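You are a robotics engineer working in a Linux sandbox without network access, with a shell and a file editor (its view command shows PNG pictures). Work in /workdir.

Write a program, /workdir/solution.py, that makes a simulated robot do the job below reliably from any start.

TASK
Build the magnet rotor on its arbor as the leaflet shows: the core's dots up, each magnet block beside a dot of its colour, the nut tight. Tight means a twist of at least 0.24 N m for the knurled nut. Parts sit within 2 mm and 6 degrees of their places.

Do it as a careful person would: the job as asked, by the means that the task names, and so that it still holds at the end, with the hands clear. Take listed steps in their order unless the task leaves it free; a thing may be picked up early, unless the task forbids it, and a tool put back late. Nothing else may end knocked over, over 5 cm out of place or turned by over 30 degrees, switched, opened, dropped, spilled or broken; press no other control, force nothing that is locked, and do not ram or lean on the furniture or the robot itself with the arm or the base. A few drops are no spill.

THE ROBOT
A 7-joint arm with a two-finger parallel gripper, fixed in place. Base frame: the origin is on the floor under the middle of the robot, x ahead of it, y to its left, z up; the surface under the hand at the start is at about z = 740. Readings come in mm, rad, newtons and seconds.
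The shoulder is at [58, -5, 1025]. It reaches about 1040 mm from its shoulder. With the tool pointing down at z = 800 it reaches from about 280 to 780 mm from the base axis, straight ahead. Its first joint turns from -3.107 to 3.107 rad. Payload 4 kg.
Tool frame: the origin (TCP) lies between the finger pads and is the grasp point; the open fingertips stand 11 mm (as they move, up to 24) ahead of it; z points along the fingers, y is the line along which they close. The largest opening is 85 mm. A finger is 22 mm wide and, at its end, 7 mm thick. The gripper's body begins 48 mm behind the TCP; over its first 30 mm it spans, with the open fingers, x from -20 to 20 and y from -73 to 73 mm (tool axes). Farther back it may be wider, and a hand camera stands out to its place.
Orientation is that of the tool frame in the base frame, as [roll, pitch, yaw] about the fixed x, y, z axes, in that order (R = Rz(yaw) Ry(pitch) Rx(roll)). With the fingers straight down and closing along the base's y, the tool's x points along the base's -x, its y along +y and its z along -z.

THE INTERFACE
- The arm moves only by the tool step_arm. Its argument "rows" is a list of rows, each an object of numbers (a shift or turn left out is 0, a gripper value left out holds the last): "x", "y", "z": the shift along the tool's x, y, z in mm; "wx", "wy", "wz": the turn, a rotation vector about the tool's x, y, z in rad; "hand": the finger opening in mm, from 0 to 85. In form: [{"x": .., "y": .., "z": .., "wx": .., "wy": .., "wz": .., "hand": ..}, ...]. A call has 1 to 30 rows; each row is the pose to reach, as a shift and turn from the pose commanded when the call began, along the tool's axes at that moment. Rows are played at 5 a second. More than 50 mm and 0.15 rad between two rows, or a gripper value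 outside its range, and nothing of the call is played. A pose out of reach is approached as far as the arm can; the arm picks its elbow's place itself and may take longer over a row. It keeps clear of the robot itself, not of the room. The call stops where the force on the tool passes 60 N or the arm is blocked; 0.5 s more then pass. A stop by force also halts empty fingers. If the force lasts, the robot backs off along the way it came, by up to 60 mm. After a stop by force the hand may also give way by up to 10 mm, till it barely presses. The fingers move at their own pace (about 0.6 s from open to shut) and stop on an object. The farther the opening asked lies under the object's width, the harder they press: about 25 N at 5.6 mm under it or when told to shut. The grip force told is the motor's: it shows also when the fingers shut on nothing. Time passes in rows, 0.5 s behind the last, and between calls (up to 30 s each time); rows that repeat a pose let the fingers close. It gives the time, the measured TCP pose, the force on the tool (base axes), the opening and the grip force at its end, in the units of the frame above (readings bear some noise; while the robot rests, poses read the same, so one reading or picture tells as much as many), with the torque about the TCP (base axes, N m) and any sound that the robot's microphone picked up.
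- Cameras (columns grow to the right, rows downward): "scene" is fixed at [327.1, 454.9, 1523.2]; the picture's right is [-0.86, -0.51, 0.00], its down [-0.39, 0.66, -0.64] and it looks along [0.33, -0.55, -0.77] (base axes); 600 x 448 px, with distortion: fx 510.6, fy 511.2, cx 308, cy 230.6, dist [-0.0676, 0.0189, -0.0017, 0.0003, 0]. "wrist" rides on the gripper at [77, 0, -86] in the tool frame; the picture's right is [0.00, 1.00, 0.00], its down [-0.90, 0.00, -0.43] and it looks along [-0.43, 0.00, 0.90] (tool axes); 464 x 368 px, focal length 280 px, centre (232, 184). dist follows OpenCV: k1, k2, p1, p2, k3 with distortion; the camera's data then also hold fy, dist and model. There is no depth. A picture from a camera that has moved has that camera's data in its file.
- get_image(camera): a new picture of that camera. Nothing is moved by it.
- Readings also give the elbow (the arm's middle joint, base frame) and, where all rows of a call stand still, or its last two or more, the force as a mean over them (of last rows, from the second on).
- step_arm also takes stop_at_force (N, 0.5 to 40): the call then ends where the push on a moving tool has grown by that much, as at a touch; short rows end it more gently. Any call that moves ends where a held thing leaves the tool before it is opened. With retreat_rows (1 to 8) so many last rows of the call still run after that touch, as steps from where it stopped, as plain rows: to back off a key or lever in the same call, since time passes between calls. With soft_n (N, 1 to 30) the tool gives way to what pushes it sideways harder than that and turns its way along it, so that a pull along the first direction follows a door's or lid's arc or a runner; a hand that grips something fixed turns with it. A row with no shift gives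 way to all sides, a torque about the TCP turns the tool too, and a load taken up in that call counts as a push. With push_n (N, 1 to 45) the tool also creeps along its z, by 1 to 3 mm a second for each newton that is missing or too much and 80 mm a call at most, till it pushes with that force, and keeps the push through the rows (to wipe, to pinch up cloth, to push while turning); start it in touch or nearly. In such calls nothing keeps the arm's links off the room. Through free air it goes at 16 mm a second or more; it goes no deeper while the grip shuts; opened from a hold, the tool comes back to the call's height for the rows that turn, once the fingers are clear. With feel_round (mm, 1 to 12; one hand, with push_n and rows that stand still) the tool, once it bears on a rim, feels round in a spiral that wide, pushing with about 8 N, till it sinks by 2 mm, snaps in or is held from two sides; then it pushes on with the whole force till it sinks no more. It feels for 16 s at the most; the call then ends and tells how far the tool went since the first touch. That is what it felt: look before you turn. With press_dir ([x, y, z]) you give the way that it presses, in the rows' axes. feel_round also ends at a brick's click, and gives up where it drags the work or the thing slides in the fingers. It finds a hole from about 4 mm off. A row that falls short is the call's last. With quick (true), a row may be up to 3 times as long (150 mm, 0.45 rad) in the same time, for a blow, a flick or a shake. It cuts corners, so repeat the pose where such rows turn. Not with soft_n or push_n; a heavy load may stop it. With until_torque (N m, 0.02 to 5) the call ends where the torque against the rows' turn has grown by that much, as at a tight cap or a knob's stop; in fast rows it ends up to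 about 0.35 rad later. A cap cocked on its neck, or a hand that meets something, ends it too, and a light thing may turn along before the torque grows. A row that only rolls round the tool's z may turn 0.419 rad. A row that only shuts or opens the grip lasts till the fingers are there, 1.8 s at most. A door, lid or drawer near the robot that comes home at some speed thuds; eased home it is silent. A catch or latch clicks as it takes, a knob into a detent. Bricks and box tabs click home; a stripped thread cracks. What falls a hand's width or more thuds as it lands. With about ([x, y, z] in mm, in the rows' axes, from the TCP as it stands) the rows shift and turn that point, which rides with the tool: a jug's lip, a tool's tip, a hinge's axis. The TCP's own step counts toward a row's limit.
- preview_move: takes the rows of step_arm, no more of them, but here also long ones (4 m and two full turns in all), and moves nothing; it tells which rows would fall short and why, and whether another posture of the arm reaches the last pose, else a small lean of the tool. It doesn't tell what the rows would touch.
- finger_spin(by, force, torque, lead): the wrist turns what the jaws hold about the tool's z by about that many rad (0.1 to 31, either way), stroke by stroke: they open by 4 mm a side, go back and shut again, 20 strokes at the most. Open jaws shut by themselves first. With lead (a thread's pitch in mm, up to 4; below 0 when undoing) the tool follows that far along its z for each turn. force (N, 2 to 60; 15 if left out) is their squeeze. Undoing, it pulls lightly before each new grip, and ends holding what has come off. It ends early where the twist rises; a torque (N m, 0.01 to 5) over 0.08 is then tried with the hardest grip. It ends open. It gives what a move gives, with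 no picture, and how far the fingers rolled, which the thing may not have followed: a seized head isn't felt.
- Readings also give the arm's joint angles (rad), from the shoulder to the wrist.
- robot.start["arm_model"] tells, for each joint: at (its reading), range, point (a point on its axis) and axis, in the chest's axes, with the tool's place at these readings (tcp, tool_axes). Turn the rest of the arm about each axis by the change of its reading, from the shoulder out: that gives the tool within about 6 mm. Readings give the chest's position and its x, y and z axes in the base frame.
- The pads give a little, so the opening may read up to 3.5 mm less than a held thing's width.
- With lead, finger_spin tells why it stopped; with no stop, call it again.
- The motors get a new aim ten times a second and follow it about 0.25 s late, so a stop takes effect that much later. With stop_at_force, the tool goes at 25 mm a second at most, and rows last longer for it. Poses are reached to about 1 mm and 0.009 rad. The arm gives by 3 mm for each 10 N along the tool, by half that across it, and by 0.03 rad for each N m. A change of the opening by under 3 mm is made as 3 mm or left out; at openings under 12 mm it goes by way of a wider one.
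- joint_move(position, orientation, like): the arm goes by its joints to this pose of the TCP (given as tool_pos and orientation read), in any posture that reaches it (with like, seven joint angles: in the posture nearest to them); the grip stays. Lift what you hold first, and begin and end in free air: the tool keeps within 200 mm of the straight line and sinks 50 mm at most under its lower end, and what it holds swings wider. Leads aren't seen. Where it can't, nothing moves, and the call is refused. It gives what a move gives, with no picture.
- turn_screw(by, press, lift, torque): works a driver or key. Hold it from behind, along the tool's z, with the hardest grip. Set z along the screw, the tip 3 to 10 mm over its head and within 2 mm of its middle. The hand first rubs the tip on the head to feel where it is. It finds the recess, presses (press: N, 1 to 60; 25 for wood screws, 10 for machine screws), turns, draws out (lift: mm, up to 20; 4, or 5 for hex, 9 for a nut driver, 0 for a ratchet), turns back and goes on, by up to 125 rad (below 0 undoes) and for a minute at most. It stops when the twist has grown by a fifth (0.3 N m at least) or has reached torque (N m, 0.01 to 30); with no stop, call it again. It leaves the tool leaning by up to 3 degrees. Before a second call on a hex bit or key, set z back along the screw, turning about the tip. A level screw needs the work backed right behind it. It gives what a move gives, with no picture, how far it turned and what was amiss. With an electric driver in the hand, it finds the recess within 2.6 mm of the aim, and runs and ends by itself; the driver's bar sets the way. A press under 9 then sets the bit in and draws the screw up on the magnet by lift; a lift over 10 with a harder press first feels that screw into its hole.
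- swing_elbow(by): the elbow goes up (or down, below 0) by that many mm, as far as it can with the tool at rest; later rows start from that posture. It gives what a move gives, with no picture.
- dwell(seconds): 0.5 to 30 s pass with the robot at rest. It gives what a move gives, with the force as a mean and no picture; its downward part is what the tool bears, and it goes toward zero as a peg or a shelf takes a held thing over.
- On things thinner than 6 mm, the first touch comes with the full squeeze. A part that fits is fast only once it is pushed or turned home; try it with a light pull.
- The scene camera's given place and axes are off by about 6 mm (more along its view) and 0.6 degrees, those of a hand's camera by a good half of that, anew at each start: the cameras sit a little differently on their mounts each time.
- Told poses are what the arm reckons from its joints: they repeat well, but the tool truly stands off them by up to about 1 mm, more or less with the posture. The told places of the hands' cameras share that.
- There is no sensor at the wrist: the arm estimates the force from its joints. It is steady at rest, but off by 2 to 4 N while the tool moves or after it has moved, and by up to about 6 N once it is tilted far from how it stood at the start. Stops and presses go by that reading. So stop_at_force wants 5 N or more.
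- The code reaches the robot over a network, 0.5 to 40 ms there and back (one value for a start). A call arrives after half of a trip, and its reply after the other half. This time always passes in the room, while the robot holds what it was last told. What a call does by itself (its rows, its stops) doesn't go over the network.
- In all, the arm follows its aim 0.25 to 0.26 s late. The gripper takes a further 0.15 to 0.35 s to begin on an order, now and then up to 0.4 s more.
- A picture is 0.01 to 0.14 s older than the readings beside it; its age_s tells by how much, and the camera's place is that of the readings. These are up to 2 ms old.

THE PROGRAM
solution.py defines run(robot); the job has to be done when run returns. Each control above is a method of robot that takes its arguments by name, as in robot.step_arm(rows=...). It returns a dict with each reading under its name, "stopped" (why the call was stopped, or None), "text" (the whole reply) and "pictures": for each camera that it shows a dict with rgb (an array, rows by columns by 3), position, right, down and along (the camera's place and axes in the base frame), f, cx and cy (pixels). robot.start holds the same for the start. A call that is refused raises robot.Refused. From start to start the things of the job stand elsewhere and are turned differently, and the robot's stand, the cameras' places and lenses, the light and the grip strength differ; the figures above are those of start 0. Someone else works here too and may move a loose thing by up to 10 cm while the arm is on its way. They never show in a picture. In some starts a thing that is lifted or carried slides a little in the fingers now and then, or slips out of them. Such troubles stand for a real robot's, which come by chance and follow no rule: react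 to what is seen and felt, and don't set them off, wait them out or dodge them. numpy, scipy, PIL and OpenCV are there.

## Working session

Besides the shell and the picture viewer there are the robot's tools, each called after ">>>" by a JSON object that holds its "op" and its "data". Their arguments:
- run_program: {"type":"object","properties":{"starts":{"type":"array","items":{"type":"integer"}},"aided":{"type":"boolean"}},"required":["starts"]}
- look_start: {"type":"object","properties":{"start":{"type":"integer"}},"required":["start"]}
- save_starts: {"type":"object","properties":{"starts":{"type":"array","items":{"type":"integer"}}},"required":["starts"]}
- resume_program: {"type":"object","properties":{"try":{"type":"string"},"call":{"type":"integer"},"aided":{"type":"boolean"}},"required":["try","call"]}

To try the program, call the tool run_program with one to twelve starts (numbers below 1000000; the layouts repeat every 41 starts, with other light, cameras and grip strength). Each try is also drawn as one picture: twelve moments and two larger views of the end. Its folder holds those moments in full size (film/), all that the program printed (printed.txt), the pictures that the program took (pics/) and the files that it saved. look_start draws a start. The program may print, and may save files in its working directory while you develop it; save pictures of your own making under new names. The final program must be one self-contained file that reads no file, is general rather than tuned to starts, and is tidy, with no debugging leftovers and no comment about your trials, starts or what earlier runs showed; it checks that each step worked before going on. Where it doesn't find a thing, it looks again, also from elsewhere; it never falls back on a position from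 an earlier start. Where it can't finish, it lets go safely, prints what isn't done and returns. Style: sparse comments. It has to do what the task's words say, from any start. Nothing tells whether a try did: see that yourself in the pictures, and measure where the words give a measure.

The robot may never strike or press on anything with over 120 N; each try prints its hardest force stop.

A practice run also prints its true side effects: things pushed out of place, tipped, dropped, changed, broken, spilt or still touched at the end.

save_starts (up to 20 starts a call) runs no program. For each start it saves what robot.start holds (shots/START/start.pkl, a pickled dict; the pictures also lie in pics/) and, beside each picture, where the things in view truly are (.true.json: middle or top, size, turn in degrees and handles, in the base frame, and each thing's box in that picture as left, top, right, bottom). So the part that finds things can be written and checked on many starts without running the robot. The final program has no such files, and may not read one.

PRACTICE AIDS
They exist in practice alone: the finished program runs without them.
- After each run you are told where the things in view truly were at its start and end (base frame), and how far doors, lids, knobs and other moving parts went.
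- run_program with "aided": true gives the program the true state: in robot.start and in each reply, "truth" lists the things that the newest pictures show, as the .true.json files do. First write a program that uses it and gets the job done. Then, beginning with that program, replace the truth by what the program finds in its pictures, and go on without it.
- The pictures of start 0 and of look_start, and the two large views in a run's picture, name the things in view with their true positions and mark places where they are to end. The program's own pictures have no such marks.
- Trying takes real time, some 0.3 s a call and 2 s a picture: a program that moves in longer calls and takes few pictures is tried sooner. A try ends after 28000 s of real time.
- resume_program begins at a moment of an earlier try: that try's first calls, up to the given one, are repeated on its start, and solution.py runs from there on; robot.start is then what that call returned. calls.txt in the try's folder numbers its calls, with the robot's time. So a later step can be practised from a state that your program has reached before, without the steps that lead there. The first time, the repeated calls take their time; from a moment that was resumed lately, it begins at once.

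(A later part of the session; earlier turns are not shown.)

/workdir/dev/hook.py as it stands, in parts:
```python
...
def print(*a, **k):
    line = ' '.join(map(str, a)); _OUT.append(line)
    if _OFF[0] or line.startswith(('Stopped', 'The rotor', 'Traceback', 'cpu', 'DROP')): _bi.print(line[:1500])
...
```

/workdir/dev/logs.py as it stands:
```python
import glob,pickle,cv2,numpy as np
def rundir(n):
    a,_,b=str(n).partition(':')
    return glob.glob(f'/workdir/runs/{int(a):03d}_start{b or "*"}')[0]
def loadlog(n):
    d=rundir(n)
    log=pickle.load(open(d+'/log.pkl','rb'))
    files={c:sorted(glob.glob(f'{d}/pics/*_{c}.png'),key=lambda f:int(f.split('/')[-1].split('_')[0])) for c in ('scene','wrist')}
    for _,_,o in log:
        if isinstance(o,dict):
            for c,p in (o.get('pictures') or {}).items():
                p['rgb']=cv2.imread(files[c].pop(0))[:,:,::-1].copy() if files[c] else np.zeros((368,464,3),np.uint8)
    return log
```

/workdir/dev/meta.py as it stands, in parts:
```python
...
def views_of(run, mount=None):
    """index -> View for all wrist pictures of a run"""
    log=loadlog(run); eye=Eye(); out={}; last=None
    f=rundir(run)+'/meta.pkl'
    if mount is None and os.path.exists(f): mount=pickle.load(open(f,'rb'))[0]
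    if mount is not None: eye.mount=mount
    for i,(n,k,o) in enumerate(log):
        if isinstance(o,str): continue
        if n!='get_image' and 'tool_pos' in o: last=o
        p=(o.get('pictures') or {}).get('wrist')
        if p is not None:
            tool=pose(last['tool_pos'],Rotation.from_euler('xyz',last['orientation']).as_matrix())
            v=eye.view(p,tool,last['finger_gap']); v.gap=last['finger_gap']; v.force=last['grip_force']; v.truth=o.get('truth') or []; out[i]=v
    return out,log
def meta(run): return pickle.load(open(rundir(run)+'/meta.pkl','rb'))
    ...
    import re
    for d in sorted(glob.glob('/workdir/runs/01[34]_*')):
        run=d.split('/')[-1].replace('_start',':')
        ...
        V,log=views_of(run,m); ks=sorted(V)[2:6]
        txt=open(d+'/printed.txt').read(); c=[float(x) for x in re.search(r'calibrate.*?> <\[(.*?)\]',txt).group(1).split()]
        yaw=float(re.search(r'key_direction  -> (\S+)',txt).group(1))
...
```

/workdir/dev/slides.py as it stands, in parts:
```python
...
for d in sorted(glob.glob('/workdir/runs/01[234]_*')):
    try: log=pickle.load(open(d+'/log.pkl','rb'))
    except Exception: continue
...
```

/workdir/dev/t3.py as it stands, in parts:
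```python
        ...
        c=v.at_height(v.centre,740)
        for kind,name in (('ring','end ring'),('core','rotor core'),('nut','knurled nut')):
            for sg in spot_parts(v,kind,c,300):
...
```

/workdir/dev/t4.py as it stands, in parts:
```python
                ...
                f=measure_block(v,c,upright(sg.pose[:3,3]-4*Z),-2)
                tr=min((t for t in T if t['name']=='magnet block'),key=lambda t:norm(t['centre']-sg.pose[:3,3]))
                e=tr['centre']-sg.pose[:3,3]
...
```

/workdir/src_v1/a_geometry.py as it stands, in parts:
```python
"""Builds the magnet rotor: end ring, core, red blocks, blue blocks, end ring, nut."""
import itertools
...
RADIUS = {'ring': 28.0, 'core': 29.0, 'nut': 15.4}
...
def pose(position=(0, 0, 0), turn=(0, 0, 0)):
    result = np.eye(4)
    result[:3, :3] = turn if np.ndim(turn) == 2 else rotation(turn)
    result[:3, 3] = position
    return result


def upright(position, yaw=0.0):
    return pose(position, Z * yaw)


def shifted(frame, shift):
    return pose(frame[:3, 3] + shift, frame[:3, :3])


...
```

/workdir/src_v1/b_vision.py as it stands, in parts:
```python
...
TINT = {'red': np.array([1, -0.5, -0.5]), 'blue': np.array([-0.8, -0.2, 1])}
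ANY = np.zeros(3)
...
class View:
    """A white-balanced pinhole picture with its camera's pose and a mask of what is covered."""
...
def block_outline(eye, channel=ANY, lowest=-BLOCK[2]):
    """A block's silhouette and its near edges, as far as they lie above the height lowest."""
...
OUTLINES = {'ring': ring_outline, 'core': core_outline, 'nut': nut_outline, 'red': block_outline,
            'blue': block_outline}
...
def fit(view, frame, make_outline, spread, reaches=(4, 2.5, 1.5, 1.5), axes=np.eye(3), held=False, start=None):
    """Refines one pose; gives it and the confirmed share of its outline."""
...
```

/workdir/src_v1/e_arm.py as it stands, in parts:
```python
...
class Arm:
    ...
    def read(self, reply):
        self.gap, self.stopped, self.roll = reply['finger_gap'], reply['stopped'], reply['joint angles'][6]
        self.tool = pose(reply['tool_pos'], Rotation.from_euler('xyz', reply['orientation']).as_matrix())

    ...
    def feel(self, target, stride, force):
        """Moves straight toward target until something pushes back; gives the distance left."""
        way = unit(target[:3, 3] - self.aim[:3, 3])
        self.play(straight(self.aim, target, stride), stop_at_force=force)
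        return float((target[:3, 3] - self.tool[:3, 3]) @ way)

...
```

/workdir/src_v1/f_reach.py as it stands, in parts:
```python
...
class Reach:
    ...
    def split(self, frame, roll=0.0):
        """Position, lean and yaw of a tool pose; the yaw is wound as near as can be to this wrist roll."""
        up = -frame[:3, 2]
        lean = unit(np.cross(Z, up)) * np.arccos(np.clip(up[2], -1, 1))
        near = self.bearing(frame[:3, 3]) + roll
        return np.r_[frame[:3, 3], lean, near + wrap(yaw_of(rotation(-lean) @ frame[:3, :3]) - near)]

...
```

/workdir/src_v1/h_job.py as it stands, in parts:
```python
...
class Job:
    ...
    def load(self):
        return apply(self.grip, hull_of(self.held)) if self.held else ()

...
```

View /workdir/pics/a.png

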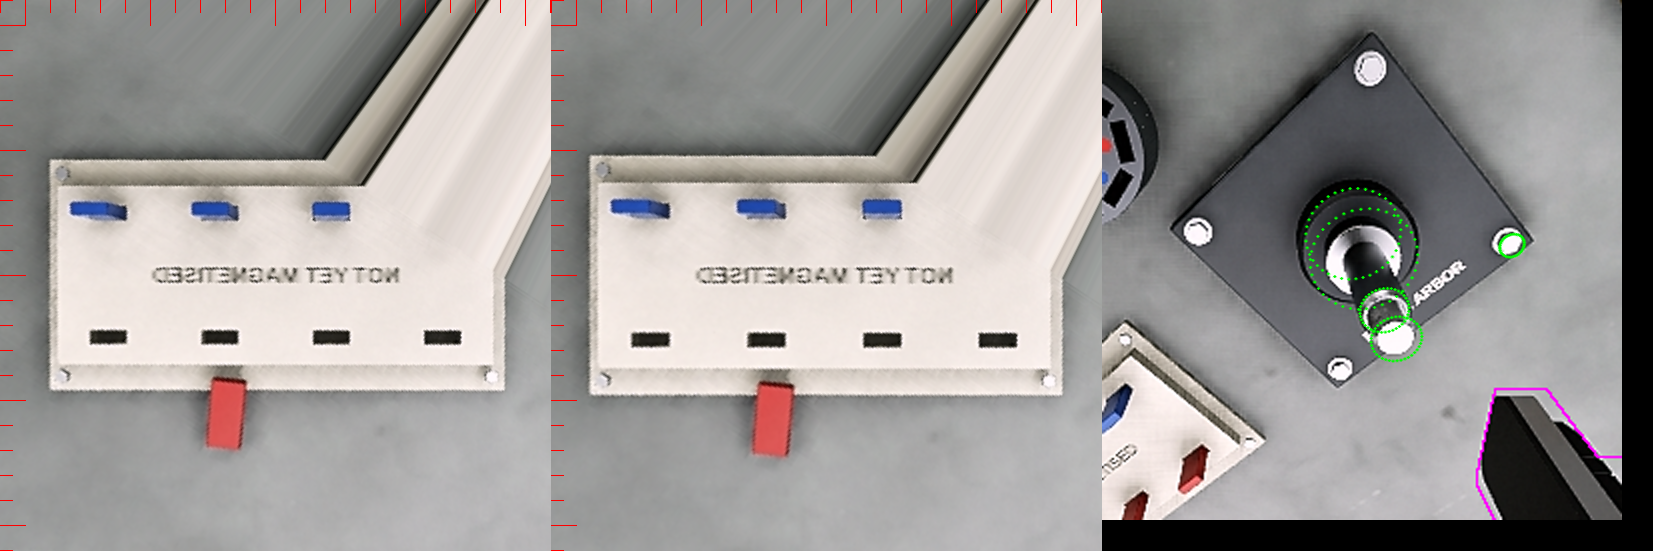

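```bash
cd /workdir/dev; cat > mkset.py <<'E'
from meta import *
import re
KIND={'rotor core':'core','end ring':'ring','knurled nut':'nut','magnet block':'block'}
S=[]
for d in sorted(glob.glob('/workdir/runs/01[34]_*')):
    run=d.split('/')[-1].replace('_start',':'); V,log=views_of(run); m,plate=meta(run)
    kind=None; prev=None
    for line in open(d+'/printed.txt'):
        g=re.match(r'== #\d+ \d+s build (\w+)',line)
        if g: kind=g.group(1)
        g=re.match(r'(?:!!|  ) #(\d+) \d+s (measure|measure_grip)  (?:-> |TROUBLE)(.*)',line)
        if not g: continue
        i=int(g.group(1)); v=V[i]; v.rgb=v.rgb.clip(0,255).astype(np.uint8)
        mm=re.match(r'<\[(.*?)\] y(\S+) t(\S+)>',g.group(3)); res=upright([float(x) for x in mm.group(1).split()],np.radians(float(mm.group(2)))) if mm else None
        if g.group(2)=='measure':
            near=log[i-1][1].get('stop_at_force') is not None
            if near: S.append(dict(run=run,i=i,kind=kind,what='near',v=v,guess=prev,ok=res is not None,plate=plate))
            if res is not None: prev=res; tool=v.tool
        else:
            grip=inv(tool)@prev; grip[1,3]=0
            S.append(dict(run=run,i=i,kind=kind,what='held',v=v,guess=grip,ok=res is not None,plate=plate))
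pickle.dump([dict(s,v=s['v'].__dict__) for s in S],open('set1.pkl','wb')); print(len(S))
E
python3 mkset.py; cat > ev1.py <<'E'
from lib import *
def loadset():
    S=pickle.load(open('set1.pkl','rb'))
    for s in S:
        v=View.__new__(View); v.__dict__=s['v']; v.rgb=v.rgb.astype(np.float32); s['v']=v
    return S
if __name__=='__main__':
    S=loadset(); R={}
    for s in S:
        v,k=s['v'],s['kind']
        if s['what']=='near':
            mk=OUTLINES[k] if k in RADIUS else (lambda eye: block_outline(eye,ANY,-2))
            f,sh=fit(v,s['guess'],mk,[1,1,0.3,0.003,0.003,0.02],(3,2,1.5,1.5))
            neg=fit(v,shifted(s['guess'],-v.tool[:3,0]*-22),mk,[1,1,0.3,0.003,0.003,0.02],(3,2,1.5,1.5))[1]
            R.setdefault(('near',k),[]).append((sh,neg,s['run'],s['i']))
        else:
            shape = OUTLINES[k] if k in RADIUS else lambda eye: block_outline(eye, TINT[k])
            spread = [1.5, 0.3, 1.5, 0.006, 0.01, 0.03] if k in RADIUS else [0.6, 0.2, 0.1, 0.006, 0.015, 0.01]
            f,sh=fit(v,v.tool@s['guess'],shape,spread,(4,2.5,1.5,1.5),v.tool[:3,:3],held=True)
            R.setdefault(('held',k),[]).append((sh,0,s['run'],s['i']))
    for k,r in R.items():
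        r.sort(); print(k,len(r),'median %.2f'%np.median([a[0] for a in r]),'low',[(round(a[0],2),a[2],a[3]) for a in r[:4]],'neg',np.round(sorted(a[1] for a in r)[-3:],2))
E
python3 ev1.py
```

```text
317
('near', 'ring') 47 median 0.84 low [(np.float64(0.0), '014:7', 20), (np.float64(0.0), '014:9', 173), (np.float64(0.76), '014:12', 20), (np.float64(0.78), '014:2', 31)] neg [0.05 0.07 0.08]
('held', 'ring') 27 median 0.78 low [(np.float64(0.57), '014:13', 179), (np.float64(0.6), '014:11', 37), (np.float64(0.61), '014:11', 214), (np.float64(0.71), '014:7', 34)] neg [0 0 0]
('near', 'core') 15 median 1.00 low [(np.float64(0.89), '014:2', 48), (np.float64(0.91), '014:2', 60), (np.float64(0.95), '014:9', 36), (np.float64(0.98), '014:7', 46)] neg [0.11 0.12 0.13]
('held', 'core') 13 median 0.96 low [(np.float64(0.81), '014:2', 65), (np.float64(0.9), '014:6', 42), (np.float64(0.95), '013:1', 160), (np.float64(0.96), '014:7', 51)] neg [0 0 0]
('near', 'red') 60 median 1.00 low [(np.float64(0.38), '014:2', 238), (np.float64(0.47), '014:2', 170), (np.float64(0.81), '014:11', 133), (np.float64(0.81), '014:11', 87)] neg [0.67 0.69 0.76]
('held', 'red') 50 median 0.79 low [(np.float64(0.39), '014:2', 138), (np.float64(0.47), '014:2', 107), (np.float64(0.64), '014:14', 82), (np.float64(0.64), '014:2', 81)] neg [0 0 0]
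('near', 'blue') 40 median 1.00 low [(np.float64(0.79), '014:11', 148), (np.float64(0.81), '014:11', 193), (np.float64(0.83), '014:11', 178), (np.float64(0.97), '014:13', 113)] neg [0.5  0.57 0.6 ]
('held', 'blue') 40 median 0.80 low [(np.float64(0.53), '014:9', 161), (np.float64(0.58), '014:9', 146), (np.float64(0.61), '014:11', 182), (np.float64(0.67), '014:14', 203)] neg [0 0 0]
('near', 'nut') 17 median 0.70 low [(np.float64(0.47), '014:11', 269), (np.float64(0.47), '014:11', 236), (np.float64(0.48), '014:11', 247), (np.float64(0.49), '014:11', 258)] neg [0.13 0.15 0.21]
('held', 'nut') 8 median 0.68 low [(np.float64(0.6), '013:1', 337), (np.float64(0.63), '014:14', 248), (np.float64(0.67), '014:10', 219), (np.float64(0.68), '013:0', 212)] neg [0 0 0]
```

```bash
cd /workdir/dev; cat > ins.py <<'E'
from meta import *
import re
def P(s):
    mm=re.search(r'<\[(.*?)\] y(\S+) t(\S+)>',s); return np.array([float(x) for x in mm.group(1).split()]),float(mm.group(2)),float(mm.group(3))
T=lambda o:pose(o['tool_pos'],Rotation.from_euler('xyz',o['orientation']).as_matrix())
hit=[]
for d in sorted(glob.glob('/workdir/runs/01[34]_*')):
    run=d.split('/')[-1].replace('_start',':'); log=pickle.load(open(d+'/log.pkl','rb')); m,plate=meta(run)
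    L=open(d+'/printed.txt').read().split('\n')
    for a,b,c in zip(L,L[1:],L[2:]):
        if 'measure_grip  ->' in a and 'measure_core  ->' in b and 'feel' in c:
            g,core=P(a),P(b); i=int(re.search(r'#(\d+)',c).group(1)); left=float(c.split()[-1]); t=T(log[i][2])
            dc=t[:3,:3].T@np.r_[core[0][:2]-plate[:2,3],0]
            if left>7:
                t2=T(log[i+1][2]); print(run,i,'grip',g[0][[0,2]],g[2],'core-plate',dc[:2].round(1),'found at',(t[:3,:3].T@(t2-t)[:3,3]).round(1),'left',left, 'dt',round(log[i+1][2]['t']-log[i][2]['t']))
            else: hit.append([*g[0],*dc[:2]])
hit=np.array(hit); print(len(hit),hit.mean(0),hit.std(0))
E
python3 ins.py
```

```text
013:25 59 grip [-0.4 29.8] 0.9 core-plate [ 0.5 -0.1] found at [-0.   0.5 19. ] left 15.5 dt 4
013:25 75 grip [-0.1 30. ] 0.4 core-plate [0.8 0.3] found at [-1.4  0.2 18.8] left 15.0 dt 10
014:10 100 grip [ 0.1 29.9] 1.5 core-plate [-0.3 -0. ] found at [ 0.9  0.8 20.2] left 17.02 dt 4
014:10 116 grip [-0.2 29.8] 1.1 core-plate [-0.6  0.5] found at [ 1.1  1.7 20.5] left 17.51 dt 9
014:12 146 grip [ 1.4 29.7] 1.4 core-plate [-0.5 -0. ] found at [ 1.   0.9 22.2] left 19.27 dt 10
014:13 103 grip [ 0.1 29.3] 1.2 core-plate [-0.6  0. ] found at [ 0.8  0.  20.2] left 17.72 dt 4
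014:2 140 grip [ 1.6 29.9] 0.8 core-plate [ 0.1 -0.2] found at [ 2.2  1.8 23. ] left 19.61 dt 6
014:9 163 grip [ 0.  29.9] 0.5 core-plate [-1.7  0.3] found at [ 3.4 -1.5  8.6] left 17.18 dt 6
81 [ 0.02 -0.03 29.86 -0.34 -0.1 ] [0.48 0.11 0.47 0.28 0.25]
```

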